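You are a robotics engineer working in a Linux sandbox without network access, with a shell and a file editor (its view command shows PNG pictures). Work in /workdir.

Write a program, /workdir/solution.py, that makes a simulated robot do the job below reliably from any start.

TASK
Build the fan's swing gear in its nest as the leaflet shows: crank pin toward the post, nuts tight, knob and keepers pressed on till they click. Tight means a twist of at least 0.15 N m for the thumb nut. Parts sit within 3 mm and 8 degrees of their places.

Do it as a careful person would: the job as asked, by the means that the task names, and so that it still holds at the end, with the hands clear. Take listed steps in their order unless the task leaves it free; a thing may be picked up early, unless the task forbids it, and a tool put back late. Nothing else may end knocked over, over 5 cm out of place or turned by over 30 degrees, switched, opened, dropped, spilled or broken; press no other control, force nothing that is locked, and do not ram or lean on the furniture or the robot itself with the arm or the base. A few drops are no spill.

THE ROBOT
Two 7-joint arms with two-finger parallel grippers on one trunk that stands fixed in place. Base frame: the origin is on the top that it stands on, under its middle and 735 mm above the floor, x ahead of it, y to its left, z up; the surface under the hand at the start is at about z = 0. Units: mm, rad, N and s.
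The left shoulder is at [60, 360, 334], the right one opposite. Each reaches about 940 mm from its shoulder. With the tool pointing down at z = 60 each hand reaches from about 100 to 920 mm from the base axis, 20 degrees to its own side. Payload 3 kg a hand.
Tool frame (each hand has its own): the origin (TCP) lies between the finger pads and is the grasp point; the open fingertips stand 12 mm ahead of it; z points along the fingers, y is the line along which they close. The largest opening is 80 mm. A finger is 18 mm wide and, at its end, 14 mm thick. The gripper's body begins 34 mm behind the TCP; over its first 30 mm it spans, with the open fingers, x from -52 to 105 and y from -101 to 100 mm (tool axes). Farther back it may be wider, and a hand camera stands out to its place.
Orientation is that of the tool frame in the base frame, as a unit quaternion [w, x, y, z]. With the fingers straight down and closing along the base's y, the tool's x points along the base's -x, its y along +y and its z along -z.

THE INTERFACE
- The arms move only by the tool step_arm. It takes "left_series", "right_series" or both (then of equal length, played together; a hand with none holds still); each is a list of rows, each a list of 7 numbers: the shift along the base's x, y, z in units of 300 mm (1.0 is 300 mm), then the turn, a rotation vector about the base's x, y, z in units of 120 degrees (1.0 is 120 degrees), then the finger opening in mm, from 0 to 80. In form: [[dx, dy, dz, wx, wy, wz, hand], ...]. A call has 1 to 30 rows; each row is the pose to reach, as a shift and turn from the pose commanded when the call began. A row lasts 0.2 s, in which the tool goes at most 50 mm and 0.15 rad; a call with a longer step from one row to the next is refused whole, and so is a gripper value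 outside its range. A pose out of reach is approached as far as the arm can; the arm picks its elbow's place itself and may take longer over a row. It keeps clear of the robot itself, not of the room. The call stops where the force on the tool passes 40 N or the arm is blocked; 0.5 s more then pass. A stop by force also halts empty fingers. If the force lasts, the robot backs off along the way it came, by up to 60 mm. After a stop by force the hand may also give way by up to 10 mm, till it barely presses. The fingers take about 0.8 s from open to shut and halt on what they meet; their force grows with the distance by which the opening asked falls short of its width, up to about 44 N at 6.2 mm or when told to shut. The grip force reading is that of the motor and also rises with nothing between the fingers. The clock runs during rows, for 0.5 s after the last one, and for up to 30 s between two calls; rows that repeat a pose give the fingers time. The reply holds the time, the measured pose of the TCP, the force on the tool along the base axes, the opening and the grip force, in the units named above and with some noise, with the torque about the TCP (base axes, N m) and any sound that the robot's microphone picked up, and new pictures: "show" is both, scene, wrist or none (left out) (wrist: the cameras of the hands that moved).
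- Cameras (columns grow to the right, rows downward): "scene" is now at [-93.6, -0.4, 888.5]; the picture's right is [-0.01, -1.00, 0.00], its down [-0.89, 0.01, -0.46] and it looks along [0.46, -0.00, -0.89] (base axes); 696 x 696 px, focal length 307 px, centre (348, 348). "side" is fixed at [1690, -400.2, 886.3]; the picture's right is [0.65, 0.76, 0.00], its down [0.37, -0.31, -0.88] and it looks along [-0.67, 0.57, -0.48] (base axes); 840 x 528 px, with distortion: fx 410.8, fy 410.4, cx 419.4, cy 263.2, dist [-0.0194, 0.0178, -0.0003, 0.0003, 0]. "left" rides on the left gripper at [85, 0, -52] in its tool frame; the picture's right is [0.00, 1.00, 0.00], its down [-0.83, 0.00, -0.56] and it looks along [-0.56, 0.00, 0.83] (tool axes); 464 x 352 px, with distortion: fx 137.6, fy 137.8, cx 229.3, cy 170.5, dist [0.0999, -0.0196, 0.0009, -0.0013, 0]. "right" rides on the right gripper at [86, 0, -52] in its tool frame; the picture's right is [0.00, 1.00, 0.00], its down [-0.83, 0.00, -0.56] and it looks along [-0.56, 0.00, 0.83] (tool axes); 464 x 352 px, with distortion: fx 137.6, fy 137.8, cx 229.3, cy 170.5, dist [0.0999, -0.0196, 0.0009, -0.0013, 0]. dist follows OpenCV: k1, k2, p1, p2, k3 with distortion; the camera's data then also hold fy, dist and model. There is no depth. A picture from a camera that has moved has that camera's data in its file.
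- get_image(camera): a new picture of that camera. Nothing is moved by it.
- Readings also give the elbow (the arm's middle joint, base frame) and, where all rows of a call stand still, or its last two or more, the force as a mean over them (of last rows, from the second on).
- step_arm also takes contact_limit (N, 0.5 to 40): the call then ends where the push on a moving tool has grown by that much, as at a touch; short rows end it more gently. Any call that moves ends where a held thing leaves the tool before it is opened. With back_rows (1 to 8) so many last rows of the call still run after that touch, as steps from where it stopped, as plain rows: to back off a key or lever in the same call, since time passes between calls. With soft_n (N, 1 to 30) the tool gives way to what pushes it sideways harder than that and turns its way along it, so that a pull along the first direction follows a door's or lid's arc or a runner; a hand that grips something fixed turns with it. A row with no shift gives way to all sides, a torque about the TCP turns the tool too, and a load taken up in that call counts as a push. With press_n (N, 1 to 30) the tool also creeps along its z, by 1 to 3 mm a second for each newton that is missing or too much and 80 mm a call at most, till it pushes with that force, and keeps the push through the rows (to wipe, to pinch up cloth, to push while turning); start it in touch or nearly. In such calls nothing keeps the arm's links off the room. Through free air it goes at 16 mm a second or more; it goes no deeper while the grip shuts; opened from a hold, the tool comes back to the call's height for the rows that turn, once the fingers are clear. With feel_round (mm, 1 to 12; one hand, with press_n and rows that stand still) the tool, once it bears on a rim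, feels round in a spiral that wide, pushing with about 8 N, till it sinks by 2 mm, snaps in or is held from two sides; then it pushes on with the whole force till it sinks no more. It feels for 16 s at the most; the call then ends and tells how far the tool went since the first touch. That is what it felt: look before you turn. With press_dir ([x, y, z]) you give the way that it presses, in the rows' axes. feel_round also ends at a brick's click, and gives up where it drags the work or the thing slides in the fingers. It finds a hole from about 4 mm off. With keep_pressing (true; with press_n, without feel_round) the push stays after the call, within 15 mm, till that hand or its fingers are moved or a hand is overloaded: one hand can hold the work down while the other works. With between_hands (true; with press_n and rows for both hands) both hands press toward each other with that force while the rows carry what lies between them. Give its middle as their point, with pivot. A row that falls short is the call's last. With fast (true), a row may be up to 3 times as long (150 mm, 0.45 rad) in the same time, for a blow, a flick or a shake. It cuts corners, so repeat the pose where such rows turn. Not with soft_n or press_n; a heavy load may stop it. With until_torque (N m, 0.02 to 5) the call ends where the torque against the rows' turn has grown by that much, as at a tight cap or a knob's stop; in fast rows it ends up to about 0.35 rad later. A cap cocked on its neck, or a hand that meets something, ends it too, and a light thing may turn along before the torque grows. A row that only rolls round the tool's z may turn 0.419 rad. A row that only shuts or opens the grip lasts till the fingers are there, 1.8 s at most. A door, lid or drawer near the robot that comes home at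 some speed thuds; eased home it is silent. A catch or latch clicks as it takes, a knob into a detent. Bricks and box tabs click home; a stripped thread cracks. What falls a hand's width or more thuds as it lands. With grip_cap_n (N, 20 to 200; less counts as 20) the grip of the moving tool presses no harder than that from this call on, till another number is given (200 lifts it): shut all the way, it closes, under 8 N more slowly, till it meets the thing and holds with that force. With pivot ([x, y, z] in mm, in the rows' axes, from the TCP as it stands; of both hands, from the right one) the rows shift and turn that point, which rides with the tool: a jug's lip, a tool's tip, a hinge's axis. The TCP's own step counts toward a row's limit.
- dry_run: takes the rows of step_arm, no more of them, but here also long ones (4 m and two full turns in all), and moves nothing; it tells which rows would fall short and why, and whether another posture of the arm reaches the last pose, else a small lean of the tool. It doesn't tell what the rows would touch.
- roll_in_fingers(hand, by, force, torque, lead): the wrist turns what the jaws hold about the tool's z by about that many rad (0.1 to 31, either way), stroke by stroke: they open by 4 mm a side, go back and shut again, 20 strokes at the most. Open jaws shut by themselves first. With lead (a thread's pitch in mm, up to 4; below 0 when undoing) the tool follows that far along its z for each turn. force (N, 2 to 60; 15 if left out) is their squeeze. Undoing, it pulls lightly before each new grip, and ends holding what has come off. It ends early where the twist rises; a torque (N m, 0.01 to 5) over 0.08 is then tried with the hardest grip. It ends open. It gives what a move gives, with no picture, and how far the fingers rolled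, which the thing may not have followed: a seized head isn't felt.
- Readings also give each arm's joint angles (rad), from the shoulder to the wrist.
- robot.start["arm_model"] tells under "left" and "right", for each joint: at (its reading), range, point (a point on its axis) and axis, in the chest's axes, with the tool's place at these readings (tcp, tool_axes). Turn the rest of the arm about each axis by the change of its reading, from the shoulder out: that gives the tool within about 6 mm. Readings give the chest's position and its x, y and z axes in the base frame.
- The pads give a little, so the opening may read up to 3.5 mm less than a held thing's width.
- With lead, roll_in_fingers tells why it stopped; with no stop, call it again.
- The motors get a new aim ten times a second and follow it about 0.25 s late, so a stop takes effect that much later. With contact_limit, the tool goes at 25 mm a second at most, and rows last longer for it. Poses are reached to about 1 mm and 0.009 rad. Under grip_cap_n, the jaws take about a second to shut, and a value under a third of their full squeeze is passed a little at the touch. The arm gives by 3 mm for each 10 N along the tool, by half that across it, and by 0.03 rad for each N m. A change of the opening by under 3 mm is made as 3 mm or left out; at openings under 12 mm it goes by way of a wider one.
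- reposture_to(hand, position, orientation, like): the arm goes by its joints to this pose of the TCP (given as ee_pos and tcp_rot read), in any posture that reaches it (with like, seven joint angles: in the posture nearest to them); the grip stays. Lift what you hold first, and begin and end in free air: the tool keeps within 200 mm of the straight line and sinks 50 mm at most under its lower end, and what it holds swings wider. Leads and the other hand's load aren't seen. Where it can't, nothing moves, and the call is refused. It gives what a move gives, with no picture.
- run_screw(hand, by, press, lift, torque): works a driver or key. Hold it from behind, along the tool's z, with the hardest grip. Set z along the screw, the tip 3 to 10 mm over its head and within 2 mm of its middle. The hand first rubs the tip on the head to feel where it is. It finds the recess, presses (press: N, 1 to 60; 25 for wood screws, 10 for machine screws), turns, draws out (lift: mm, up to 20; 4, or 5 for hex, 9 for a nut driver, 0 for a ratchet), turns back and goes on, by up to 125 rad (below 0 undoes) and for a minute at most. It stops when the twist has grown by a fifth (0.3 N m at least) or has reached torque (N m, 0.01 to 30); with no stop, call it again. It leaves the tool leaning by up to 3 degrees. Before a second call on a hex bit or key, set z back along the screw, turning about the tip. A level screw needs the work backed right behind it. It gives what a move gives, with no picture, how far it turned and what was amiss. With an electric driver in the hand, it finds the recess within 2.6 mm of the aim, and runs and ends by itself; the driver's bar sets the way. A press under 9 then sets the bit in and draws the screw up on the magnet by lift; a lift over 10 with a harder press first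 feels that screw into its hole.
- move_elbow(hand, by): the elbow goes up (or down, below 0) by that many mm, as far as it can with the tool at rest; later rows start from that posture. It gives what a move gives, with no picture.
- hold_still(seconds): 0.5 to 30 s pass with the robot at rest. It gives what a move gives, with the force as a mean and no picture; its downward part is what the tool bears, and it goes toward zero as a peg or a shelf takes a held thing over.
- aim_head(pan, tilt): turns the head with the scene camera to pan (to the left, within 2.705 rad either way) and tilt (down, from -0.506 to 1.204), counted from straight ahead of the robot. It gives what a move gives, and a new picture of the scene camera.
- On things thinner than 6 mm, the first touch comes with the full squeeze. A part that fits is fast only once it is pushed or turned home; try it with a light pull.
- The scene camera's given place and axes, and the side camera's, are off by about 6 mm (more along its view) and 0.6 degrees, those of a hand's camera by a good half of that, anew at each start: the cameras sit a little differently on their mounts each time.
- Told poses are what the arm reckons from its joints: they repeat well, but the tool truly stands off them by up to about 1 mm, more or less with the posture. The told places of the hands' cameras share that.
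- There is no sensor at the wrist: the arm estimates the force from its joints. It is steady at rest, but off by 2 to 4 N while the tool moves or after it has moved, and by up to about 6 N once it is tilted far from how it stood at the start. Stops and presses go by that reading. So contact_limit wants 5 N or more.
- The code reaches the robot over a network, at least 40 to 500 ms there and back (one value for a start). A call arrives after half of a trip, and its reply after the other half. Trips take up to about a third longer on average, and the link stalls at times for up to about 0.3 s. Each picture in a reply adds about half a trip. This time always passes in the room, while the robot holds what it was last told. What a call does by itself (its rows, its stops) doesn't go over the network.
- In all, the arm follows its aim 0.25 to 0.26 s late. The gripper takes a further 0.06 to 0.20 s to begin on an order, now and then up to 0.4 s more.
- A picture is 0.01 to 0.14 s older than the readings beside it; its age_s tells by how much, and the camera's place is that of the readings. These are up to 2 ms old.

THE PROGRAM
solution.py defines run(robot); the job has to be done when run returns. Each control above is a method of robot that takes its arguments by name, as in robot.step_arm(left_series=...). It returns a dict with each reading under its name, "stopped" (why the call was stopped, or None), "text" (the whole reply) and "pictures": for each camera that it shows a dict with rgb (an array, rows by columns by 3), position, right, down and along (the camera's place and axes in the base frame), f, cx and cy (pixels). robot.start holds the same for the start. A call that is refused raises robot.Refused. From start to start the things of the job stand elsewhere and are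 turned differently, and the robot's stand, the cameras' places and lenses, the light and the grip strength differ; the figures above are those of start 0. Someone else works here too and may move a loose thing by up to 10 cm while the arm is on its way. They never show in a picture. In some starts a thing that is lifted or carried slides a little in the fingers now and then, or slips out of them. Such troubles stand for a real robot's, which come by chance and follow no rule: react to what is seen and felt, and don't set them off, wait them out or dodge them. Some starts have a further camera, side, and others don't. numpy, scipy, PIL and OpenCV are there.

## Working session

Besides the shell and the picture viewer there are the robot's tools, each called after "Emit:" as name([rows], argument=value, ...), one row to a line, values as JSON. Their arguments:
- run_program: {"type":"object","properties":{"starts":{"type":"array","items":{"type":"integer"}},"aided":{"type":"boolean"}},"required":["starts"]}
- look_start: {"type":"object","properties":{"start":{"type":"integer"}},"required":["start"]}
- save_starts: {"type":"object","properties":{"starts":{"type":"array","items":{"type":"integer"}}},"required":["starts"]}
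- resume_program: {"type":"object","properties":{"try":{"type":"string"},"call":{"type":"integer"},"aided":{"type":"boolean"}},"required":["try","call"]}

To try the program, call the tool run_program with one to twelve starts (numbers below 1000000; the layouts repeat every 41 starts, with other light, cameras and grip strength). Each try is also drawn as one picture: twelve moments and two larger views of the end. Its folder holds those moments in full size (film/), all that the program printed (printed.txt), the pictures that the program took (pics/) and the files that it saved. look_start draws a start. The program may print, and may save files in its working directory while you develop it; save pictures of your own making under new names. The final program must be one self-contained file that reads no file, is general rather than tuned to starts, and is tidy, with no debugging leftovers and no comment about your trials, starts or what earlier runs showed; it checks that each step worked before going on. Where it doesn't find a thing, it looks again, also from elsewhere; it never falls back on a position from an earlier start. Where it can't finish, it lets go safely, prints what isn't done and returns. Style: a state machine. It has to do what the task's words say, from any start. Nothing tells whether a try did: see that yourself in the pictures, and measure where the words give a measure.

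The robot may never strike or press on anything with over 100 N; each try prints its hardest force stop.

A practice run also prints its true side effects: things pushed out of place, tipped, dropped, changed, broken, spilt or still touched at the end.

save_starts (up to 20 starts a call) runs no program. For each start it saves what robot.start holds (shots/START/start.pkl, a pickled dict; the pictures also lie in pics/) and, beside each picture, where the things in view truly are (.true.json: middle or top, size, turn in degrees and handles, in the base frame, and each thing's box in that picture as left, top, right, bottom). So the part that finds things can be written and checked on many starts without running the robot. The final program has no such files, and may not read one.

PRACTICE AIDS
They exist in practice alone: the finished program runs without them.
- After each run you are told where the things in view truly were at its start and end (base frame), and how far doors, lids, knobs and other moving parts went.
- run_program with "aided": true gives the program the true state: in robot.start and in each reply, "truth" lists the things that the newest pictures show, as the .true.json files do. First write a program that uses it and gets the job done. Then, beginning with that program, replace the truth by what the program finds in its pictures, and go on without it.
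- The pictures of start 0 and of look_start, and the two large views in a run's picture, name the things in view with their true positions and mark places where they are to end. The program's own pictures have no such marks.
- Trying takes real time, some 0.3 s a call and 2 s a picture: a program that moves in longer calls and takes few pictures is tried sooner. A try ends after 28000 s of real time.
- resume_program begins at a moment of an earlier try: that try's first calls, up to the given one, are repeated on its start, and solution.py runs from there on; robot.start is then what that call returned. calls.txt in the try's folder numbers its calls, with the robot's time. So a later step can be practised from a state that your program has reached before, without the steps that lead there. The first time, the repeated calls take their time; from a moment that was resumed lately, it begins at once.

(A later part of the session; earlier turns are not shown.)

```bash
cd /workdir; for s in 451 452 453 454 455 456 457 458 459 464; do echo == $s; grep 'DROP\|on case\|TROUBLE\|in its seat\|next_step' runs/042_start$s/dev.txt | awk '/DROP /{d=1} d' | cut -c1-190 | uniq | head -24; done
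```

```text
== 451
  DROP lid [ 2.36 -8.88 61.13]
  TROUBLE 7 dropped on purpose
  on case lid [353.75  80.82  65.97] 0.26 [(83, 77), (84, 78)] [(([361.,  48.,  65.]), -90.0, 14)]
  fit on case lid [344.57  81.47  67.21] [-0.35 -0.62  0.7 ] 158 [0.21 0.34 0.1 ]
Step 8: the lid is not in its seat
  on case lid [353.75  80.82  65.97] 0.26 [(114, 77), (115, 78)] [(([361.,  48.,  65.]), -90.0, 14)]
  fit on case lid [365.12  64.54  82.81] [0. 0. 1.] -74 [0.23 0.32 0.13]
Step 8: the lid is not in its seat
  on case lid [356.94  77.63  65.97] 0.27 [(148, 77), (149, 78)] [(([361.,  48.,  65.]), -90.0, 14)]
  fit on case lid [365.79  67.17  76.84] [-0.08 -0.27  0.96] -61 [0.26 0.31 0.23]
  on case thumb nut [366.02  89.64  16.97] 0.0 [(150, 77), (151, 78)] [(([ 259., -103.,   19.]), -156.0, 0), (([ 140., -249.,    7.]), 85.0, 0)]
  on case thumb nut [367.49  91.11  23.97] 0.0 [(152, 77), (153, 78)] [(([ 259., -103.,   19.]), -156.0, 0), (([ 140., -249.,    7.]), 85.0, 0)]
  on case keeper [308.52 -71.68  16.97] 0.0 [(154, 77), (155, 78)] [(([ 477., -273.,   18.]), -108.0, 0), (([ 331., -378.,    6.]), -165.0, 0)]
  on case keeper [308.52 -71.68  16.97] 0.0 [(156, 77), (157, 78)] [(([ 477., -273.,   18.]), -108.0, 0), (([ 331., -378.,    6.]), -165.0, 0)]
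  on case pull knob [378.9   85.51  16.97] 0.25 [(158, 77), (159, 78)] [(([ 204., -385.,    9.]), 158.0, 0)]
  fit on case pull knob [379.36  89.33  24.76] [0.94 0.33 0.  ] 19 [0.44 0.21 0.15]
  TROUBLE gave up
== 452
  DROP worm shaft [ 1.08 -2.15 22.85]
  TROUBLE 0 dropped on purpose
  on case worm shaft [319.4    5.14  31.35] 0.29 [(48, 6), (49, 7), (50, 8)] [(([354.,   1.,  33.]), -90.0, 50)]
  fit on case worm shaft [355.06   4.76  34.86] [1.   0.09 0.03] -165 [1.04 0.37 0.65]
[292] t=608 cpu=94 pic=88 step 0 worm shaft: next_step
[316] t=659 cpu=99 pic=93 step 1 idler axle: next_step
  DROP clutch spindle [  9.57 -15.63  85.32]
  TROUBLE 2 dropped on purpose
  on case clutch spindle [372.55  -3.77  24.35] 0.3 [(103, 91), (104, 92)] [(([383.,  -6.,  39.]), -28.0, 66)]
  fit on case clutch spindle [384.13  -6.93  41.02] [0.28 0.9  0.33] 72 [0.79 0.4  0.6 ]
[417] t=863 cpu=139 pic=116 step 2 clutch spindle: next_step
  DROP idler gear [ -7.31 -23.56  75.13]
  TROUBLE 3 dropped on purpose
  on case link [358.02  -1.86  24.35] 0.17 [(140, 114), (141, 115)] [(([ 440., -150.,   36.]), -30.0, 0)]
  fit on case link [363.89   4.03  38.14] [-0.01 -0.43  0.9 ] 0 [0.36 0.14 0.49]
  TROUBLE 3 the lid is not where it was
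  on case link [373.35 -68.47  17.35] 0.19 [(178, 114), (179, 115)] [(([ 440., -150.,   36.]), -30.0, 0)]
  fit on case link [364.83 -81.51  27.64] [-0.01 -0.03  1.  ] 82 [0.03 0.07 0.36]
  on case link [355.82   0.34  31.35] 0.21 [(212, 114), (213, 115)] [(([ 404., -173.,   36.]), 28.0, 0)]
  fit on case link [354.97   5.78  33.44] [-0.   -0.43  0.9 ] 0 [0.33 0.22 0.6 ]
  TROUBLE gave up
== 453
  DROP link [ 2.32 22.94 35.8 ]
  TROUBLE 10 dropped on purpose
  on case link [362.13  80.73  66.43] 0.08 [(115, 107), (116, 108)] [(([373.,   0.,  63.]), -98.0, 174)]
  TROUBLE 10 the right arm did not get through: out of reach
  on case link [373.22  36.15  73.43] 0.06 [(139, 107), (140, 108)] [(([373.,   0.,  63.]), -98.0, 174)]
Step 11: the link is not in its seat
  on case link [390.85  44.96  52.43] 0.06 [(174, 107), (175, 108)] [(([373.,   0.,  63.]), -98.0, 174)]
Step 11: the link is not in its seat
  TROUBLE gave up
== 454
  DROP link [ 1.28 10.41 37.34]
  TROUBLE 10 dropped on purpose
[618] t=1432 cpu=165 pic=124 step 10 link: next_step
  DROP pull knob [ -5.11 -10.7   30.41]
  TROUBLE 11 dropped on purpose
  on case pull knob [341.44  42.96  65.95] 0.26 [(127, 122), (128, 123)] [(([343.,  44.,  70.]), 161.0, 90)]
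  fit on case pull knob [343.19  45.05  69.7 ] [-0.29 -0.96 -0.  ] -107 [0.86 0.37 0.6 ]
Step 12: the pull knob is not in its seat
  on case pull knob [348.66  37.18  65.95] 0.27 [(160, 122), (161, 123)] [(([343.,  44.,  70.]), 161.0, 90)]
  fit on case pull knob [343.25  44.99  69.77] [-0.3  -0.95 -0.  ] -107 [0.8  0.36 0.55]
Step 12: the pull knob is not in its seat
  on case keeper [308.59 -71.56  16.95] 0.0 [(192, 122), (193, 123)] [(([ 415., -362.,   18.]), -178.0, 0), (([ 423., -331.,   18.]), 97.0, 0)]
  on case keeper [308.59 -71.56  16.95] 0.0 [(194, 122), (195, 123)] [(([ 415., -362.,   18.]), -178.0, 0), (([ 423., -331.,   18.]), 97.0, 0)]
  on case pull knob [345.77  42.96  58.95] 0.26 [(196, 122), (197, 123)] [(([343.,  44.,  70.]), 161.0, 90)]
  fit on case pull knob [343.35  45.    69.83] [-0.31 -0.95 -0.  ] -108 [0.77 0.37 0.54]
  TROUBLE gave up
== 455
  DROP worm shaft [ -4.67 -40.72  77.08]
  TROUBLE 0 dropped on purpose
  on case worm shaft [293.45 159.48  31.01] 0.23 [(60, 6), (61, 7), (62, 8)] [(([304., 144.,  38.]), 143.0, 87)]
  fit on case worm shaft [300.49 140.9   44.22] [ 0.49 -0.87 -0.  ] 30 [0.54 0.26 0.48]
  TROUBLE 0 the left arm did not get through: out of reach
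  on case worm shaft [291.04 154.68  31.01] 0.23 [(85, 6), (86, 7), (87, 8)] [(([304., 144.,  38.]), 143.0, 87)]
  fit on case worm shaft [298.02 148.09  41.35] [ 0.43 -0.89  0.13] 114 [0.52 0.21 0.46]
Step 1: the worm shaft is not in its seat
  on case worm shaft [291.04 135.47  38.01] 0.26 [(131, 6), (132, 7), (133, 8)] [(([304., 144.,  38.]), 143.0, 87)]
  fit on case worm shaft [303.22 141.28  41.33] [ 0.58 -0.8  -0.14] -54 [0.57 0.22 0.54]
== 456
  DROP lid [28.42 12.43 61.67]
  TROUBLE 7 dropped on purpose
  on case lid [376.06  59.66  31.  ] 0.23 [(82, 74), (83, 75)] [(([399.,  68.,  47.]), -78.0, 31)]
  fit on case lid [386.34  67.03  55.23] [-0.   -0.22 -0.97] 88 [0.32 0.42 0.13]
Step 8: the lid is not in its seat
  on case lid [376.06  59.66  31.  ] 0.23 [(117, 74), (118, 75)] [(([399.,  68.,  47.]), -78.0, 31)]
  fit on case lid [385.86  52.79  59.48] [-0.03 -0.01 -1.  ] -60 [0.36 0.43 0.17]
Step 8: the lid is not in its seat
  on case lid [376.06  59.66  31.  ] 0.24 [(156, 74), (157, 75)] [(([399.,  68.,  47.]), -78.0, 31)]
  fit on case lid [390.04  80.81  43.24] [-0.11 -0.31 -0.95] 102 [0.32 0.42 0.1 ]
  on case thumb nut [351.28  58.2   80.  ] 0.0 [(158, 74), (159, 75)] [(([153., -77.,   7.]), -1.0, 0), (([ 279., -277.,   19.]), -15.0, 0)]
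  on case keeper [335.79 101.82  38.  ] 0.0 [(160, 74), (161, 75)] [(([ 404., -368.,   18.]), -141.0, 0), (([ 376., -291.,   18.]), 149.0, 0)]
  on case keeper [356.44  99.24  59.  ] 0.0 [(162, 74), (163, 75)] [(([ 404., -368.,   18.]), -141.0, 0), (([ 376., -291.,   18.]), 149.0, 0)]
  on case pull knob [371.67  59.3   31.  ] 0.27 [(164, 74), (165, 75)] [(([ 164., -237.,    9.]), -10.0, 0)]
  fit on case pull knob [375.79  61.56  30.07] [0. 0. 1.] 0 [0.1  0.17 0.19]
  TROUBLE gave up
== 457
  DROP clutch spindle [ 2.33  0.26 20.79]
  TROUBLE 2 dropped on purpose
  on case clutch spindle [310.33 129.46  23.81] 0.35 [(60, 54), (61, 55)] [(([310., 132.,  47.]), 166.0, 0)]
  fit on case clutch spindle [311.02 131.74  41.31] [0. 0. 1.] 0 [0.4  0.09 0.57]
[363] t=788 cpu=107 pic=96 step 2 clutch spindle: next_step
[391] t=844 cpu=112 pic=103 step 3 idler gear: next_step
  DROP crank gear [ 14.14 -23.91  85.01]
  TROUBLE 4 dropped on purpose
  on case crank gear [303.72  79.48  30.81] 0.41 [(107, 101), (108, 102)] [(([310.,  74.,  49.]), 157.0, 40)]
  fit on case crank gear [307.52  78.9   45.16] [-0.46  0.09 -0.88] 153 [0.31 0.34 0.31]
Step 5: the crank gear is not in its seat
  on case crank gear [303.72  79.48  30.81] 0.42 [(138, 101), (139, 102)] [(([310.,  74.,  49.]), 157.0, 40)]
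  fit on case crank gear [310.11  73.88  49.47] [ 0.45 -0.48  0.75] 154 [0.68 0.38 0.64]
Step 5: the crank gear is not in its seat
  on case lid [306.84  83.62  16.81] 0.27 [(183, 101), (184, 102)] []
  fit on case lid [292.57  83.57  60.47] [-0.36 -0.62  0.69] -24 [0.06 0.14 0.22]
  on case crank gear [303.72  81.58  30.81] 0.42 [(185, 101), (186, 102)] [(([310.,  74.,  49.]), 157.0, 40)]
  fit on case crank gear [320.15  79.44  52.54] [-0.01  0.02 -1.  ] -114 [0.23 0.28 0.27]
  on case thumb nut [308.56 107.67  37.81] 0.02 [(187, 101), (188, 102)] [(([ 155., -148.,   19.]), 107.0, 0), (([  -3., -190.,    7.]), -35.0, 0)]
  on case keeper [258.11 -21.63  16.81] 0.0 [(189, 101), (190, 102)] [(([ 317., -217.,   18.]), 115.0, 0), (([ 345., -253.,   18.]), -113.0, 0)]
  on case keeper [258.11 -21.63  16.81] 0.0 [(191, 101), (192, 102)] [(([ 317., -217.,   18.]), 115.0, 0), (([ 345., -253.,   18.]), -113.0, 0)]
  on case pull knob [314.36  78.44  65.81] 0.28 [(193, 101), (194, 102)] [(([ 180., -247.,   21.]), 59.0, 0)]
  fit on case pull knob [306.56  87.33  54.65] [-0.32 -0.9  -0.29] -108 [0.31 0.3  0.39]
  TROUBLE 4 no way for the right arm
== 458
  DROP crank gear [-0.72 14.9  85.07]
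  TROUBLE 4 dropped on purpose
  on case crank gear [359.97  29.43  37.67] 0.38 [(64, 58), (65, 59)] [(([369.,  25.,  49.]), -97.0, 40)]
  fit on case crank gear [367.96  25.6   49.97] [ 0.5  -0.42  0.76] -96 [0.79 0.4  0.6 ]
Step 5: the crank gear is not in its seat
  on case crank gear [357.87  29.43  37.67] 0.39 [(96, 58), (97, 59)] [(([369.,  25.,  49.]), -97.0, 40)]
  fit on case crank gear [366.97  31.59  48.18] [-0.09  0.93  0.34] 23 [0.36 0.4  0.23]
Step 5: the crank gear is not in its seat
  on case crank gear [359.97  29.43  37.67] 0.39 [(136, 58), (137, 59)] [(([369.,  25.,  49.]), -97.0, 40)]
  fit on case crank gear [367.84  25.52  49.43] [ 0.49 -0.43  0.75] -97 [0.82 0.43 0.57]
  on case thumb nut [359.97  56.15  37.67] 0.02 [(138, 58), (139, 59)] [(([ 214., -189.,   19.]), -153.0, 0), (([ 276., -361.,   19.]), -111.0, 0)]
  on case thumb nut [359.97  54.68  44.67] 0.01 [(140, 58), (141, 59)] [(([ 214., -189.,   19.]), -153.0, 0), (([ 276., -361.,   19.]), -111.0, 0)]
  on case keeper [308.37 -71.68  16.67] 0.0 [(142, 58), (143, 59)] [(([ 420., -307.,   18.]), -4.0, 0), (([ 343., -363.,   18.]), -103.0, 0)]
  on case keeper [308.37 -71.68  16.67] 0.0 [(144, 58), (145, 59)] [(([ 420., -307.,   18.]), -4.0, 0), (([ 343., -363.,   18.]), -103.0, 0)]
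  on case pull knob [362.86  38.51  58.67] 0.32 [(146, 58), (147, 59)] [(([ 176., -283.,    9.]), -154.0, 0)]
  fit on case pull knob [368.51  40.28  56.93] [-0.71 -0.11  0.7 ] -174 [0.44 0.36 0.27]
  on case clutch spring [357.48  -7.45  16.67] 0.17 [(148, 58), (149, 59)] [(([ 299., -317.,   17.]), 13.0, 0)]
  fit on case clutch spring [364.69  -5.99  20.43] [-1.   -0.02  0.  ] 91 [0.33 0.09 0.12]
  TROUBLE gave up
== 459
  DROP crank gear [  0.94 -12.17  84.71]
  TROUBLE 4 dropped on purpose
  on case crank gear [362.14  22.58  51.78] 0.39 [(66, 60), (67, 61)] [(([365.,  23.,  49.]), -83.0, 40)]
  fit on case crank gear [364.77  21.49  49.25] [0.02 0.65 0.76] -82 [1.1  0.62 0.78]
[301] t=571 cpu=72 pic=75 step 4 crank gear: next_step
[349] t=693 cpu=161 pic=85 step 5 worm gear: next_step
  DROP clutch spring [ -2.83 -13.41  54.32]
  TROUBLE 6 dropped on purpose
  on case clutch spring [342.36  83.03  37.78] 0.24 [(88, 83), (89, 84)] [(([340.,  81.,  29.]), 81.0, 180)]
  fit on case clutch spring [341.85  87.14  41.07] [-0.77  0.19  0.61] 160 [0.62 0.32 0.51]
Step 7: the clutch spring is not in its seat
  on case clutch spring [342.36  84.29  37.78] 0.23 [(121, 83), (122, 84)] [(([340.,  81.,  29.]), 81.0, 180)]
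  fit on case clutch spring [339.78  83.25  36.65] [ 0.28 -0.72  0.63] -49 [0.5  0.41 0.46]
Step 7: the clutch spring is not in its seat
  on case lid [356.8   96.22  37.78] 0.06 [(152, 83), (153, 84)] [(([ 430., -175.,   23.]), -90.0, 0)]
  on case thumb nut [361.51  55.61  44.78] 0.01 [(154, 83), (155, 84)] [(([ 221., -176.,   19.]), -11.0, 0), (([ 209., -355.,   19.]), -19.0, 0)]
  on case thumb nut [355.62  43.83  16.78] 0.01 [(156, 83), (157, 84)] [(([ 221., -176.,   19.]), -11.0, 0), (([ 209., -355.,   19.]), -19.0, 0)]
  on case keeper [332.89 109.73  23.78] 0.0 [(158, 83), (159, 84)] []
  on case keeper [381.93 104.57  30.78] 0.0 [(160, 83), (161, 84)] []
  on case pull knob [336.89  79.19  30.78] 0.13 [(162, 83), (163, 84)] [(([ 251., -337.,   21.]), 135.0, 0)]
  fit on case pull knob [341.18  85.06  32.93] [0.14 0.99 0.  ] 82 [0.29 0.21 0.54]
  on case clutch spring [341.1   83.03  37.78] 0.22 [(164, 83), (165, 84)] [(([340.,  81.,  29.]), 81.0, 180)]
  fit on case clutch spring [340.32  83.41  36.31] [ 0.17 -0.77  0.62] 98 [0.47 0.35 0.46]
  TROUBLE gave up
== 464
  DROP crank gear [-2.45  1.19 26.82]
  TROUBLE 4 dropped on purpose
  on case crank gear [364.45  31.49  51.87] 0.33 [(64, 58), (65, 59)] [(([364.,  34.,  53.]), -81.0, 26)]
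  fit on case crank gear [364.05  33.82  52.9 ] [0.18 0.41 0.89] -86 [0.73 0.41 0.53]
Step 5: the crank gear is not in its seat
  on case crank gear [362.34  31.49  51.87] 0.34 [(97, 58), (98, 59)] [(([364.,  34.,  53.]), -81.0, 26)]
  fit on case crank gear [363.89  33.74  52.84] [0.19 0.42 0.89] -84 [0.77 0.43 0.61]
  TROUBLE 4 the right arm did not get through: out of reach
  on case crank gear [362.34  31.49  51.87] 0.32 [(107, 58), (108, 59)] [(([364.,  34.,  53.]), -81.0, 26)]
  fit on case crank gear [364.32  33.79  52.72] [0.16 0.43 0.89] -129 [0.6  0.36 0.47]
Step 5: the crank gear is not in its seat
  TROUBLE gave up
```

```bash
cd /workdir && ls && ls src dev dev/keep && wc -l src/* && cat final.sh mk.sh
```

```text
dev
dump.py
final.sh
head.txt
mk.sh
pics
pr.sh
runs
shots
solution.py
src
start0
dev:
audit.py
base0.py
cell0.py
col0.py
falls.py
geo.py
harness.py
keep
kin0.py
load.py
offline.py
run_case.py
run_drop.py
run_full.py
run_log.py
shapefit.py
simple.py
stub.py
tr.py
view.py

dev/keep:
final_A.py
src_A

src:
10_base.py
20_kin.py
30_shapes.py
35_parts.py
40_arm.py
50_vision.py
60_cell.py
70_find.py
75_scout.py
80_plan.py
90_job.py
   129 src/10_base.py
   115 src/20_kin.py
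   203 src/30_shapes.py
   108 src/35_parts.py
   278 src/40_arm.py
   251 src/50_vision.py
   215 src/60_cell.py
   214 src/70_find.py
   136 src/75_scout.py
   338 src/80_plan.py
   469 src/90_job.py
  2456 total
#!/bin/bash
# builds the final solution: no harness, no DEV lines
cd /workdir; { cat head.txt; cat src/*.py | grep -v '#DEV'; printf '\n\ndef run(robot):\n    Job(robot).run()\n'; } > ${1:-solution.py}
python3 -c "import ast;ast.parse(open('${1:-solution.py}').read())"; grep -n '.\{121,\}\|dev(\|true(' ${1:-solution.py}; wc ${1:-solution.py}
#!/bin/bash
# builds the practice solution: sources + harness + the run() given on stdin
cd /workdir; cat src/*.py dev/harness.py > solution.py; cat >> solution.py; python3 -c "import ast;ast.parse(open('solution.py').read())"
```

```bash
cd /workdir && cat head.txt src/10_base.py src/20_kin.py src/40_arm.py
```

```text
"""Builds the fan's swing gear in its nest, in the order of the leaflet.

The hand cameras are calibrated on the gear case, and the loose parts are mapped by fitting their models
to pictures. Each step then runs through the states of Job:

    choose -> approach -> grip -> carry -> align -> insert -> (screw, tighten | press) -> release -> verify

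A part that cannot go straight to its seat is first put down for a new grip, raked into the open, or freed
of a neighbour. A step that fails leads to recover, which clears the hand and looks for the part again.
Lengths are in mm and angles in rad.
"""
from collections import Counter, defaultdict, namedtuple
from contextlib import suppress
from functools import cached_property, lru_cache, partial
from itertools import islice, product

import cv2
import numpy as np
from scipy import ndimage
from scipy.spatial import ConvexHull
from scipy.spatial.transform import Rotation

HANDS = ('left', 'right')
OTHER = {'left': 'right', 'right': 'left'}
UP = np.array([0.0, 0.0, 1.0])
DOWN = np.diag([-1.0, 1.0, -1.0])


class Trouble(Exception):
    """A step did not work; the state machine decides what to do about it."""


class NoView(Trouble):
    """No camera can be brought to see a place."""


# ---------------------------------------------------------------- geometry

def vec(*values):
    return np.array(values, float)


def unit(v):
    return v / np.maximum(np.linalg.norm(v, axis=-1, keepdims=True), 1e-9)


def rad(degrees):
    return np.radians(degrees)


def wrap(angle):
    return (angle + np.pi) % (2 * np.pi) - np.pi


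def turn_about(angle, i, j):
    matrix = np.zeros(np.shape(angle) + (3, 3)) + np.eye(3)
    matrix[..., i, i] = matrix[..., j, j] = np.cos(angle)
    matrix[..., j, i] = np.sin(angle)
    matrix[..., i, j] = -np.sin(angle)
    return matrix


def rot_y(angle):
    return turn_about(angle, 2, 0)


def rot_z(angle):
    return turn_about(angle, 0, 1)


def rot_vec(v):
    return Rotation.from_rotvec(v).as_matrix()


def rot_log(matrix):
    return Rotation.from_matrix(matrix).as_rotvec()


class Pose:
    """A rigid placement: pose @ pose composes, pose(points) maps points."""

    def __init__(self, p=(0, 0, 0), R=np.eye(3)):
        self.p, self.R = np.array(p, float), np.array(R, float)

    def __matmul__(self, other):
        return Pose(self(other.p), self.R @ other.R)

    def __call__(self, points):
        return np.asarray(points, float) @ self.R.T + self.p

    def inv(self):
        return Pose(-self.p @ self.R, self.R.T)

    def shifted(self, by):
        return Pose(self.p + by, self.R)

    def raised(self, by):
        return self.shifted(UP * by)

    def turned(self, R, about):
        return Pose(about + R @ (self.p - about), R @ self.R)

    @property
    def axis(self):
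        return self.R[:, 2]

    @property
    def yaw(self):
        return float(np.arctan2(self.R[1, 0], self.R[0, 0]))


def tool_pose(p, yaw, lean=0.0):
    """Fingers down at p. At yaw 0 the camera looks ahead; a positive lean lifts the camera."""
    return Pose(p, rot_z(yaw) @ rot_y(lean) @ DOWN)


def tool_yaw(tool):
    return float(np.arctan2(-tool.R[0, 1], tool.R[1, 1]))


def angle_between(a, b):
    return float(np.arccos(np.clip(a @ b, -1, 1)))


def best_of(results):
    """The cheapest of some (cost, result) pairs, of which any may be None."""
    return min(filter(None, results), key=lambda pair: pair[0], default=None)


def cheapest(options, extra_cost, slack=0.3, patience=120):
    """Branch and bound over (cost, option) pairs. extra_cost(option) gives (more cost, result) or None."""
    best_cost, best, left = np.inf, None, np.inf
    for cost, option in sorted(options, key=lambda pair: pair[0]):
        left -= 1
        if cost + slack >= best_cost or left < 0:
            break
        found = extra_cost(option)
        if found is not None and cost + found[0] < best_cost:
            best_cost, best, left = cost + found[0], found[1], patience
    return None if best is None else (best_cost, best)


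# ---------------------------------------------------------------- the arms' kinematics
# Joint angles are those of the readings. The left arm is the right one's mirror image.

MIRROR = {'right': vec(1, 1, 1), 'left': vec(1, -1, 1)}
SHOULDER = vec(60, -360, 334)
JOINT_LOW = vec(-2.862, -1.728, -2.862, 0.105, -2.862, -0.576, -3.648)
JOINT_HIGH = vec(2.862, 1.728, 2.862, 3.037, 2.862, 3.124, 2.077)
UPPER_ARM, FOREARM, ELBOW_OFFSET, WRIST_OFFSET, HAND_LENGTH = 316.0, 384.0, 82.5, 88.0, 207.0

# Capsules round the links: frame, one end, other end, radius, number of spheres that stand for it.
TRUNK_LINKS = [('base', (0, 0, -334), (0, 0, -50), 60, 7), ('shoulder', (0, -62, 0), (0, 62, 0), 58, 4),
               ('upper', (0, 0, 96), (0, 0, 246), 60, 4)]
ELBOW_LINKS = [('elbow', (0, -58, 0), (0, 58, 0), 55, 3), ('forearm', (0, 0, -310), (0, 0, -210), 57, 3)]
WRIST_LINKS = [('forearm', (0, 80, -200), (0, 80, -20), 32, 6), ('forearm', (0, -10, 0), (0, 70, 0), 48, 3),
               ('tool', (0, 0, -252), (0, 0, -140), 44, 4)]
HAND_LINKS = [('tool', (0, -73, -62), (0, 73, -62), 36, 6), ('tool', (78, 0, -69), (78, 0, -69), 33, 1),
              ('tool', (-12, 0, -85), (-12, 0, -59), 46, 2), ('tool', (0, -28, 8), (0, 28, 8), 12, 4)]
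LINKS = TRUNK_LINKS + ELBOW_LINKS + WRIST_LINKS + HAND_LINKS
RADII = np.concatenate([[link[3]] * link[4] for link in LINKS]).astype(float)
HAND_SPHERES = np.vstack([np.linspace(a, b, n) for _, a, b, _, n in HAND_LINKS])
ELBOW_FROM, WRIST_FROM, HAND_FROM = np.cumsum(
    [sum(link[4] for link in group) for group in (TRUNK_LINKS, ELBOW_LINKS, WRIST_LINKS)])


def link_frames(q):
    """Origin and axes of each link of the right arm, for one or many postures."""
    q = np.asarray(q, float)
    shoulder = rot_z(q[..., 0]) @ rot_y(q[..., 1])
    upper = shoulder @ rot_z(q[..., 2])
    elbow = upper @ rot_y(q[..., 3])
    forearm = elbow @ rot_z(q[..., 4])
    wrist = forearm @ rot_y(q[..., 5])
    at_elbow = SHOULDER + upper @ vec(ELBOW_OFFSET, 0, UPPER_ARM)
    at_wrist = at_elbow + elbow @ vec(-ELBOW_OFFSET, 0, FOREARM)
    at_shoulder = SHOULDER + 0 * at_elbow
    return {'base': (at_shoulder, np.eye(3) + 0 * upper), 'shoulder': (at_shoulder, shoulder),
            'upper': (at_shoulder, upper), 'elbow': (at_elbow, elbow), 'forearm': (at_wrist, forearm),
            'tool': (at_wrist + wrist @ vec(-WRIST_OFFSET, 0, HAND_LENGTH), wrist @ rot_z(q[..., 6]))}


def forward(hand, q):
    """Position and axes of the tool."""
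    p, R = link_frames(q)['tool']
    return p * MIRROR[hand], R * np.outer(MIRROR[hand], MIRROR[hand])


def arm_spheres(hand, q):
    frames = link_frames(q)
    centres = [frames[frame][0][..., None, :] + np.linspace(a, b, n) @ np.swapaxes(frames[frame][1], -1, -2)
               for frame, a, b, _, n in LINKS]
    return np.concatenate(centres, -2) * MIRROR[hand]


def postures(hand, tool, step=0.04):
    """All postures that reach a tool pose, in closed form, sampled along the last joint."""
    p, R = tool.p * MIRROR[hand], tool.R * np.outer(MIRROR[hand], MIRROR[hand])
    q7 = np.arange(JOINT_LOW[6], JOINT_HIGH[6], step)
    wrist = R @ rot_z(-q7)
    line = p - HAND_LENGTH * R[:, 2] + WRIST_OFFSET * wrist[:, :, 0] - SHOULDER
    span, line = np.linalg.norm(line, axis=1), unit(line)
    upper, fore = np.hypot(ELBOW_OFFSET, UPPER_ARM), np.hypot(ELBOW_OFFSET, FOREARM)
    upper_bend, fore_bend = np.arctan2(ELBOW_OFFSET, UPPER_ARM), np.arctan2(ELBOW_OFFSET, FOREARM)
    across, along = (line * wrist[:, :, 0]).sum(1), line @ R[:, 2]
    found = []
    with np.errstate(invalid='ignore'):
        q4 = np.pi + upper_bend + fore_bend - np.arccos((upper ** 2 + fore ** 2 - span ** 2) / (2 * upper * fore))
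        off_line = np.arccos((fore ** 2 + span ** 2 - upper ** 2) / (2 * fore * span)) + fore_bend
        for wrist_side in (1, -1):
            q6 = -np.arctan2(across, along) - wrist_side * np.arccos(np.cos(off_line) / np.hypot(across, along))
            forearm = wrist @ rot_y(-q6)
            z = forearm[:, :, 2]
            x = -unit(line - z * (line * z).sum(1)[:, None])
            y = np.cross(z, x)
            q5 = np.arctan2((forearm[:, :, 0] * y).sum(1), (forearm[:, :, 0] * x).sum(1))
            arm = np.stack([x, y, z], -1) @ rot_y(-q4)
            for side in (1, -1):
                q1 = np.arctan2(side * arm[:, 1, 2], side * arm[:, 0, 2])
                q3 = np.arctan2(side * arm[:, 2, 1], -side * arm[:, 2, 0])
                found.append(np.stack([q1, side * np.arccos(arm[:, 2, 2]), q3, q4, q5, wrap(q6), q7], 1))
        found = np.vstack(found)
        return found[((found > JOINT_LOW) & (found < JOINT_HIGH)).all(1)]


def jacobian(hand, q):
    """Tool twist per joint, with 300 mm counted as one radian."""
    p, R = forward(hand, q + np.vstack([np.zeros(7), 1e-4 * np.eye(7)]))
    return np.hstack([(p[1:] - p[0]) / 300, rot_log(R[1:] @ R[0].T)]).T / 1e-4


def follow(hand, q, goal):
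    """The postures along a straight tool move made with the least joint motion, or None."""
    path = [np.array(q, float)]
    for _ in range(80):
        p, R = forward(hand, path[-1])
        twist = np.r_[(goal.p - p) / 300, rot_log(goal.R @ R.T)]
        size = np.linalg.norm(twist)
        if size < 2e-3:
        J = jacobian(hand, path[-1])
        step = J.T @ np.linalg.solve(J @ J.T + 1e-5 * np.eye(6), twist * min(1, 0.08 / size))
        if np.abs(step).max() > 0.6:
            break
        path.append(path[-1] + step)
    return None


def joint_margin(q):
    return np.minimum(q - JOINT_LOW, JOINT_HIGH - q).min(-1)


def sphere_gap(a, radii_a, b, radii_b):
    distance = np.linalg.norm(a[..., :, None, :] - b[..., None, :, :], axis=-1)
    return (distance - radii_a[:, None] - radii_b).min((-1, -2))


# ---------------------------------------------------------------- moving the arms

REST = vec(0.1, -0.35, 0, 2.05, 0, 1.45, 0)
WITHDRAWN = vec(0.3, -0.55, 0, 1.4, 0, 1.9, 0)
# The robot keeps its arms out of these spheres round its mast and the backs of its two feet.
KEEP_OUT = np.vstack([np.linspace((0, 0, 0), (-110, 0, 900), 19), (10, 0, 40), (0, 360, 73), (0, -360, 73)])
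KEEP_OUT_RADII = np.r_[np.full(19, 44.0), 70.0, 103.0, 103.0]
FOOT_RADIUS, FOOT_HEIGHT = 104.0, 165.0
OWN_GAP, OTHER_GAP, LEAST_ROOM = 30.0, 51.0, -6.0
ROOM_GAPS = np.where(np.arange(len(RADII)) < HAND_FROM, 24.0, 12.0)
SAFE_HEIGHT, LOW_HEIGHT = 100.0, 30.0


def foot_gap(spheres, radii):
    outside = np.hypot(spheres[..., 0] - SHOULDER[0], np.abs(spheres[..., 1]) + SHOULDER[1]) - FOOT_RADIUS
    return (np.hypot(np.maximum(outside, 0), np.maximum(spheres[..., 2] - FOOT_HEIGHT, 0)) - radii).min(-1)


class Arm:
    """One arm: straight moves, changes of posture, and what room it has for them."""

    def __init__(self, cell, hand):
        self.cell, self.robot, self.hand = cell, cell.robot, hand
        self.aim = self.tool
        self.opening = 80.0
        self.load = np.zeros((0, 3))

    def reading(self, name):
        return self.cell.reply[f'{self.hand}_{name}']

    @property
    def tool(self):
        w, x, y, z = self.reading('tcp_rot')
        return Pose(self.reading('ee_pos'), Rotation.from_quat([x, y, z, w]).as_matrix())

    @property
    def q(self):
        return vec(*self.reading('joint angles'))

    @property
    def width(self):
        return self.reading('grip_width')

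    @property  #DEV
    def force(self):  #DEV
        return vec(*self.reading('ft_force'))  #DEV
  #DEV
    @property
    def twist(self):
        return self.reading('moment')[2]

    @property
    def other(self):
        return self.cell.arms[OTHER[self.hand]]

    # -- room

    def room(self, q, other_q=None):
        """What is left, in mm, beyond the gaps to be kept from the robot, the wall and the leaflet."""
        q = np.atleast_2d(q)
        spheres = arm_spheres(self.hand, q)
        far, far_radii = spheres[:, WRIST_FROM:], RADII[WRIST_FROM:]
        moving, radii = spheres[:, ELBOW_FROM - 8:], RADII[ELBOW_FROM - 8:]
        other = arm_spheres(OTHER[self.hand], self.other.q if other_q is None else other_q)
        gaps = [sphere_gap(spheres[:, :ELBOW_FROM], RADII[:ELBOW_FROM], far, far_radii) - OWN_GAP,
                sphere_gap(moving, radii, other, RADII) - OTHER_GAP,
                sphere_gap(moving, radii, KEEP_OUT, KEEP_OUT_RADII), foot_gap(far, far_radii),
                (self.cell.surroundings(moving) - radii - ROOM_GAPS[ELBOW_FROM - 8:]).min(1),
                (spheres[:, ELBOW_FROM:HAND_FROM, 2] - RADII[ELBOW_FROM:HAND_FROM]).min(1) - 60]
        return np.min(gaps, 0)

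    def room_alone(self, q):
        return self.room(q, WITHDRAWN)

    def awkwardness(self, q, room):
        """Low for postures with the elbow up, far from joint ends, obstacles and a stretched arm."""
        q = np.atleast_2d(q)
        margins = np.minimum(q - JOINT_LOW, JOINT_HIGH - q)
        sideways = np.abs(link_frames(q)['upper'][1][:, 2, 1])
        upper_roll, fore_roll, hand_roll = np.abs(q[:, 2::2] + (0, 0, 0.8)).T
        twisted = 0.25 * (upper_roll + fore_roll) + 1.5 * (fore_roll > 1.5) + 0.05 * hand_roll
        cramped = 3 * np.maximum(1 - margins / 0.25, 0).sum(1) + 2 * np.maximum(1 - room / 25, 0)
        return 3 * sideways + twisted + cramped + 3 * np.maximum(1.1 - q[:, 3], 0)

    def outward(self, tool):
        return unit((tool.p - SHOULDER * MIRROR[self.hand]) * (1, 1, 0))

    def way_up(self, q, tool, rise):
        """The tool poses that lead up from a posture, and the posture at their end; None if there is no way.

        Close to its own foot the arm has to swerve outward, or set the hand upright, once it is above the low parts.
        """
        swerves = [[tool.raised(LOW_HEIGHT), Pose(tool.p + UP * rise + self.outward(tool) * by, R)]
                   for R, by in product((tool.R, tool_pose(tool.p, tool_yaw(tool)).R), (35, 70))]
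        least_room = min(self.room_alone(q)[0] - 2, -4)
        for way in [[tool.raised(rise)]] + (swerves if rise > LOW_HEIGHT else []):
            path = [q]
            for pose in way:
                path = None if path is None else follow(self.hand, path[-1], pose)
                if path is not None and (joint_margin(path).min() < 0.015 or self.room_alone(path).min() < least_room):
                    path = None
            if path is not None:
                return way, path[-1]
        return None

    def posture_for(self, tool, rise=0.0):
        """The handiest way to come down to a pose from `rise` above it: (cost, posture up there), or None."""
        q = postures(self.hand, tool, 0.08)
        q = q[(joint_margin(q) > 0.04) & (q[:, 3] > 0.65) & (np.abs(q[:, 2]) < 1.7)]
        if not len(q):
            return None
        room = self.room_alone(q)
        cost = self.awkwardness(q, room) + 0.12 * np.linalg.norm(q - self.q, axis=1)
        cost += np.select([room > 0, room > LEAST_ROOM], [0, 9 - room], np.inf)
        found = self.way_up(q[cost.argmin()], tool, rise) if np.isfinite(cost.min()) else None
        return found and (max(cost.min() - 0.6, 0) + 0.5 * (len(found[0]) - 1), found[1])

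    # -- straight moves

    def rows(self, goal, step, hold, opening):
        shift, turn = goal.p - self.aim.p, rot_log(goal.R @ self.aim.R.T)
        count = int(np.clip(np.ceil(max(np.linalg.norm(shift) / step, np.linalg.norm(turn) / 0.12)), 1, 30 - hold))
        parts = np.minimum(np.arange(1, count + hold + 1) / count, 1)
        return [[*(shift * s / 300).tolist(), *(turn * s / np.radians(120)).tolist(), float(opening)] for s in parts]

    def play(self, rows, goal, **options):
        reply = self.cell.note(self.robot.step_arm(**{f'{self.hand}_series': rows}, **options))
        arrived = not reply['stopped'] and 'out of reach' not in reply['text']
        self.aim = goal if arrived and 'press_n' not in options else self.tool
        return arrived

    def move(self, goal, step=25.0, hold=0, opening=None, **options):
        """Moves straight to a pose. Returns whether the arm got there without a stop."""
        if opening is not None:
            self.opening = float(np.clip(opening, 0, 80))
        return self.play(self.rows(goal, step, hold, self.opening), goal, **options)

    def go(self, goal, step=25.0, slack=8.0, **options):
        """A straight move through free air."""
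        self.move(goal, step, **options)
        if self.cell.reply['stopped'] or np.linalg.norm(self.aim.p - goal.p) > slack:
            raise Trouble(f'the {self.hand} arm did not get through: {self.cell.reply["stopped"] or "out of reach"}')

    def set_opening(self, opening):
        self.move(self.aim, opening=opening)

    def turn(self, angle, about, **options):
        """Turns the tool round an upright line, anticlockwise from above."""
        pieces = int(abs(angle) / 1.5) + 1
        for _ in range(pieces):
            if not self.move(self.aim.turned(rot_z(angle / pieces), about), hold=2, **options):
                break

    def wind_back(self, stroke, about):
        """Turns the wrist back far enough for a clockwise stroke."""
        middle = (JOINT_LOW[6] + JOINT_HIGH[6]) / 2
        self.turn(max(stroke / 2 - (middle - self.q[6]) * MIRROR[self.hand][1], 0), about)

    def press(self, force, rows, **options):
        self.move(self.aim, hold=rows, press_n=force, press_dir=[0, 0, -1], **options)

    def roll(self, angle, torque, lead):
        """Turns what the fingers hold along a thread. Returns the angle, and whether the twist rose to the torque."""
        reply = self.cell.note(self.robot.roll_in_fingers(hand=self.hand, by=angle, force=20, torque=torque, lead=lead))
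        self.aim, self.opening = self.tool, self.width
        return reply.get('fingers rolled', 0), 'twist' in (reply['stopped'] or '')

    # -- changes of posture

    def outline(self, q):
        """Points round the hand and what it holds, for one or many postures."""
        p, R = forward(self.hand, q)
        points = np.vstack([self.load, hand_corners(self.opening)])
        return p[..., None, :] + points @ np.swapaxes(R, -1, -2)

    def lowest(self, q):
        return self.outline(q)[..., 2].min(-1)

    def is_free(self, q):
        return q[3] > 0.7 and joint_margin(q) > 0.05 and self.lowest(q) >= SAFE_HEIGHT and self.room(q)[0] >= 0

    def swing_is_free(self, a, b):
        """Whether the joints can run evenly from a to b with the hand and its load above the parts."""
        path = np.linspace(a, b, int(np.abs(b - a).max() / 0.06) + 3)
        p = forward(self.hand, path)[0]
        if np.linalg.norm(np.cross(p - p[0], unit(p[-1] - p[0])), axis=1).max() > 180:
            return False
        low = self.lowest(path)
        if p[:, 2].min() < p[[0, -1], 2].min() - 35 or low.min() < min(SAFE_HEIGHT, low[0], low[-1]) - 6:
            return False
        room = self.room(path)
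        return room.min() >= min(0, room[0], room[-1]) - 3

    def route(self, goal):
        """A chain of free swings to a posture, with as small a detour as can be found."""
        if self.swing_is_free(self.q, goal):
            return [goal]
        random = np.random.default_rng(0)
        for size in np.linspace(0.1, 0.8, 150):
            q = self.q + (goal - self.q) * random.uniform(0.25, 0.75)
            q = q + size * ((REST - q) * random.random(7) + random.normal(0, 0.15, 7))
            if self.is_free(q) and self.swing_is_free(self.q, q) and self.swing_is_free(q, goal):
                return [q, goal]
        return self.long_route(goal, random)

    def long_route(self, goal, random):
        """A chain of free swings, found by growing a random tree from each end."""
        trees = [[[self.q]], [[goal]]]
        for attempt in range(3000):
            own, other = trees[attempt % 2], trees[1 - attempt % 2]
            chain = own[random.integers(len(own))]
            toward = REST if random.random() < 0.6 else other[random.integers(len(other))][-1]
            q = chain[-1] + (toward - chain[-1]) * random.random() * (random.random(7) < 0.7)
            q = np.clip(q + random.normal(0, random.choice([0.05, 0.2, 0.5]), 7), JOINT_LOW + 0.1, JOINT_HIGH - 0.1)
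            if self.is_free(q) and self.swing_is_free(chain[-1], q):
                own.append(chain + [q])
                match = min(other, key=lambda branch: np.linalg.norm(branch[-1] - q))
                if self.swing_is_free(q, match[-1]):
                    whole = own[-1] + match[::-1]
                    return self.shortened(whole[::-1] if attempt % 2 else whole)
        raise Trouble(f'no way for the {self.hand} arm')

    def shortened(self, chain):
        stops, at = [], 0
        while at < len(chain) - 1:
            at = next((i for i in range(len(chain) - 1, at + 1, -1) if self.swing_is_free(chain[at], chain[i])), at + 1)
            stops.append(chain[at])
        return stops

    def swing_straight(self, q):
        """One even run of the joints. Where room is scarce the robot takes it only in pieces or as a straight move."""
        p, R = forward(self.hand, q)
        x, y, z, w = Rotation.from_matrix(R).as_quat().tolist()
        try:
            reply = self.cell.note(self.robot.reposture_to(
                hand=self.hand, position=p.tolist(), orientation=[w, x, y, z], like=q.tolist()))
        except self.robot.Refused:
            if np.abs(q - self.q).max() < 0.4 and np.linalg.norm(p - self.tool.p) < 130:
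                return self.go(Pose(p, R))
            self.swing_straight((self.q + q) / 2)
            return self.swing_straight(q)
        self.aim = self.tool if reply['stopped'] else Pose(p, R)
        if reply['stopped']:
            raise Trouble(f'the {self.hand} arm was stopped: {reply["stopped"]}')

    def swing(self, goal, slack=0.03):
        """Goes by the joints to a posture."""
        if np.abs(goal - self.q).max() > slack:
            for q in self.route(goal):
                self.swing_straight(q)

    def rise(self):
        """Lifts the hand and what it holds above everything on the table."""
        missing = SAFE_HEIGHT - self.lowest(self.q)
        if missing > 3:
            top, found = self.aim.raised(missing), self.way_up(self.q, self.aim, missing)
            for pose in found[0] if found else [top]:
                self.go(pose, slack=np.inf)
            if top.p[2] - self.aim.p[2] > 8:
                self.go(top.shifted(70 * self.outward(top)), slack=20)

    def come_down(self, tool, above, **options):
        """Goes from the safe height to some way above a pose."""
        if np.linalg.norm((tool.p - self.aim.p)[:2]) > 15 and above < LOW_HEIGHT:
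            self.go(tool.raised(LOW_HEIGHT), **options)
        self.go(tool.raised(above), 15, hold=1, **options)

    def withdraw(self):
        self.rise()
        self.swing(WITHDRAWN, 0.15)

    def travel(self, goal):
        """Goes to a posture over the table, after the other arm has made way."""
        self.other.withdraw()
        self.rise()
        self.swing(goal)
```

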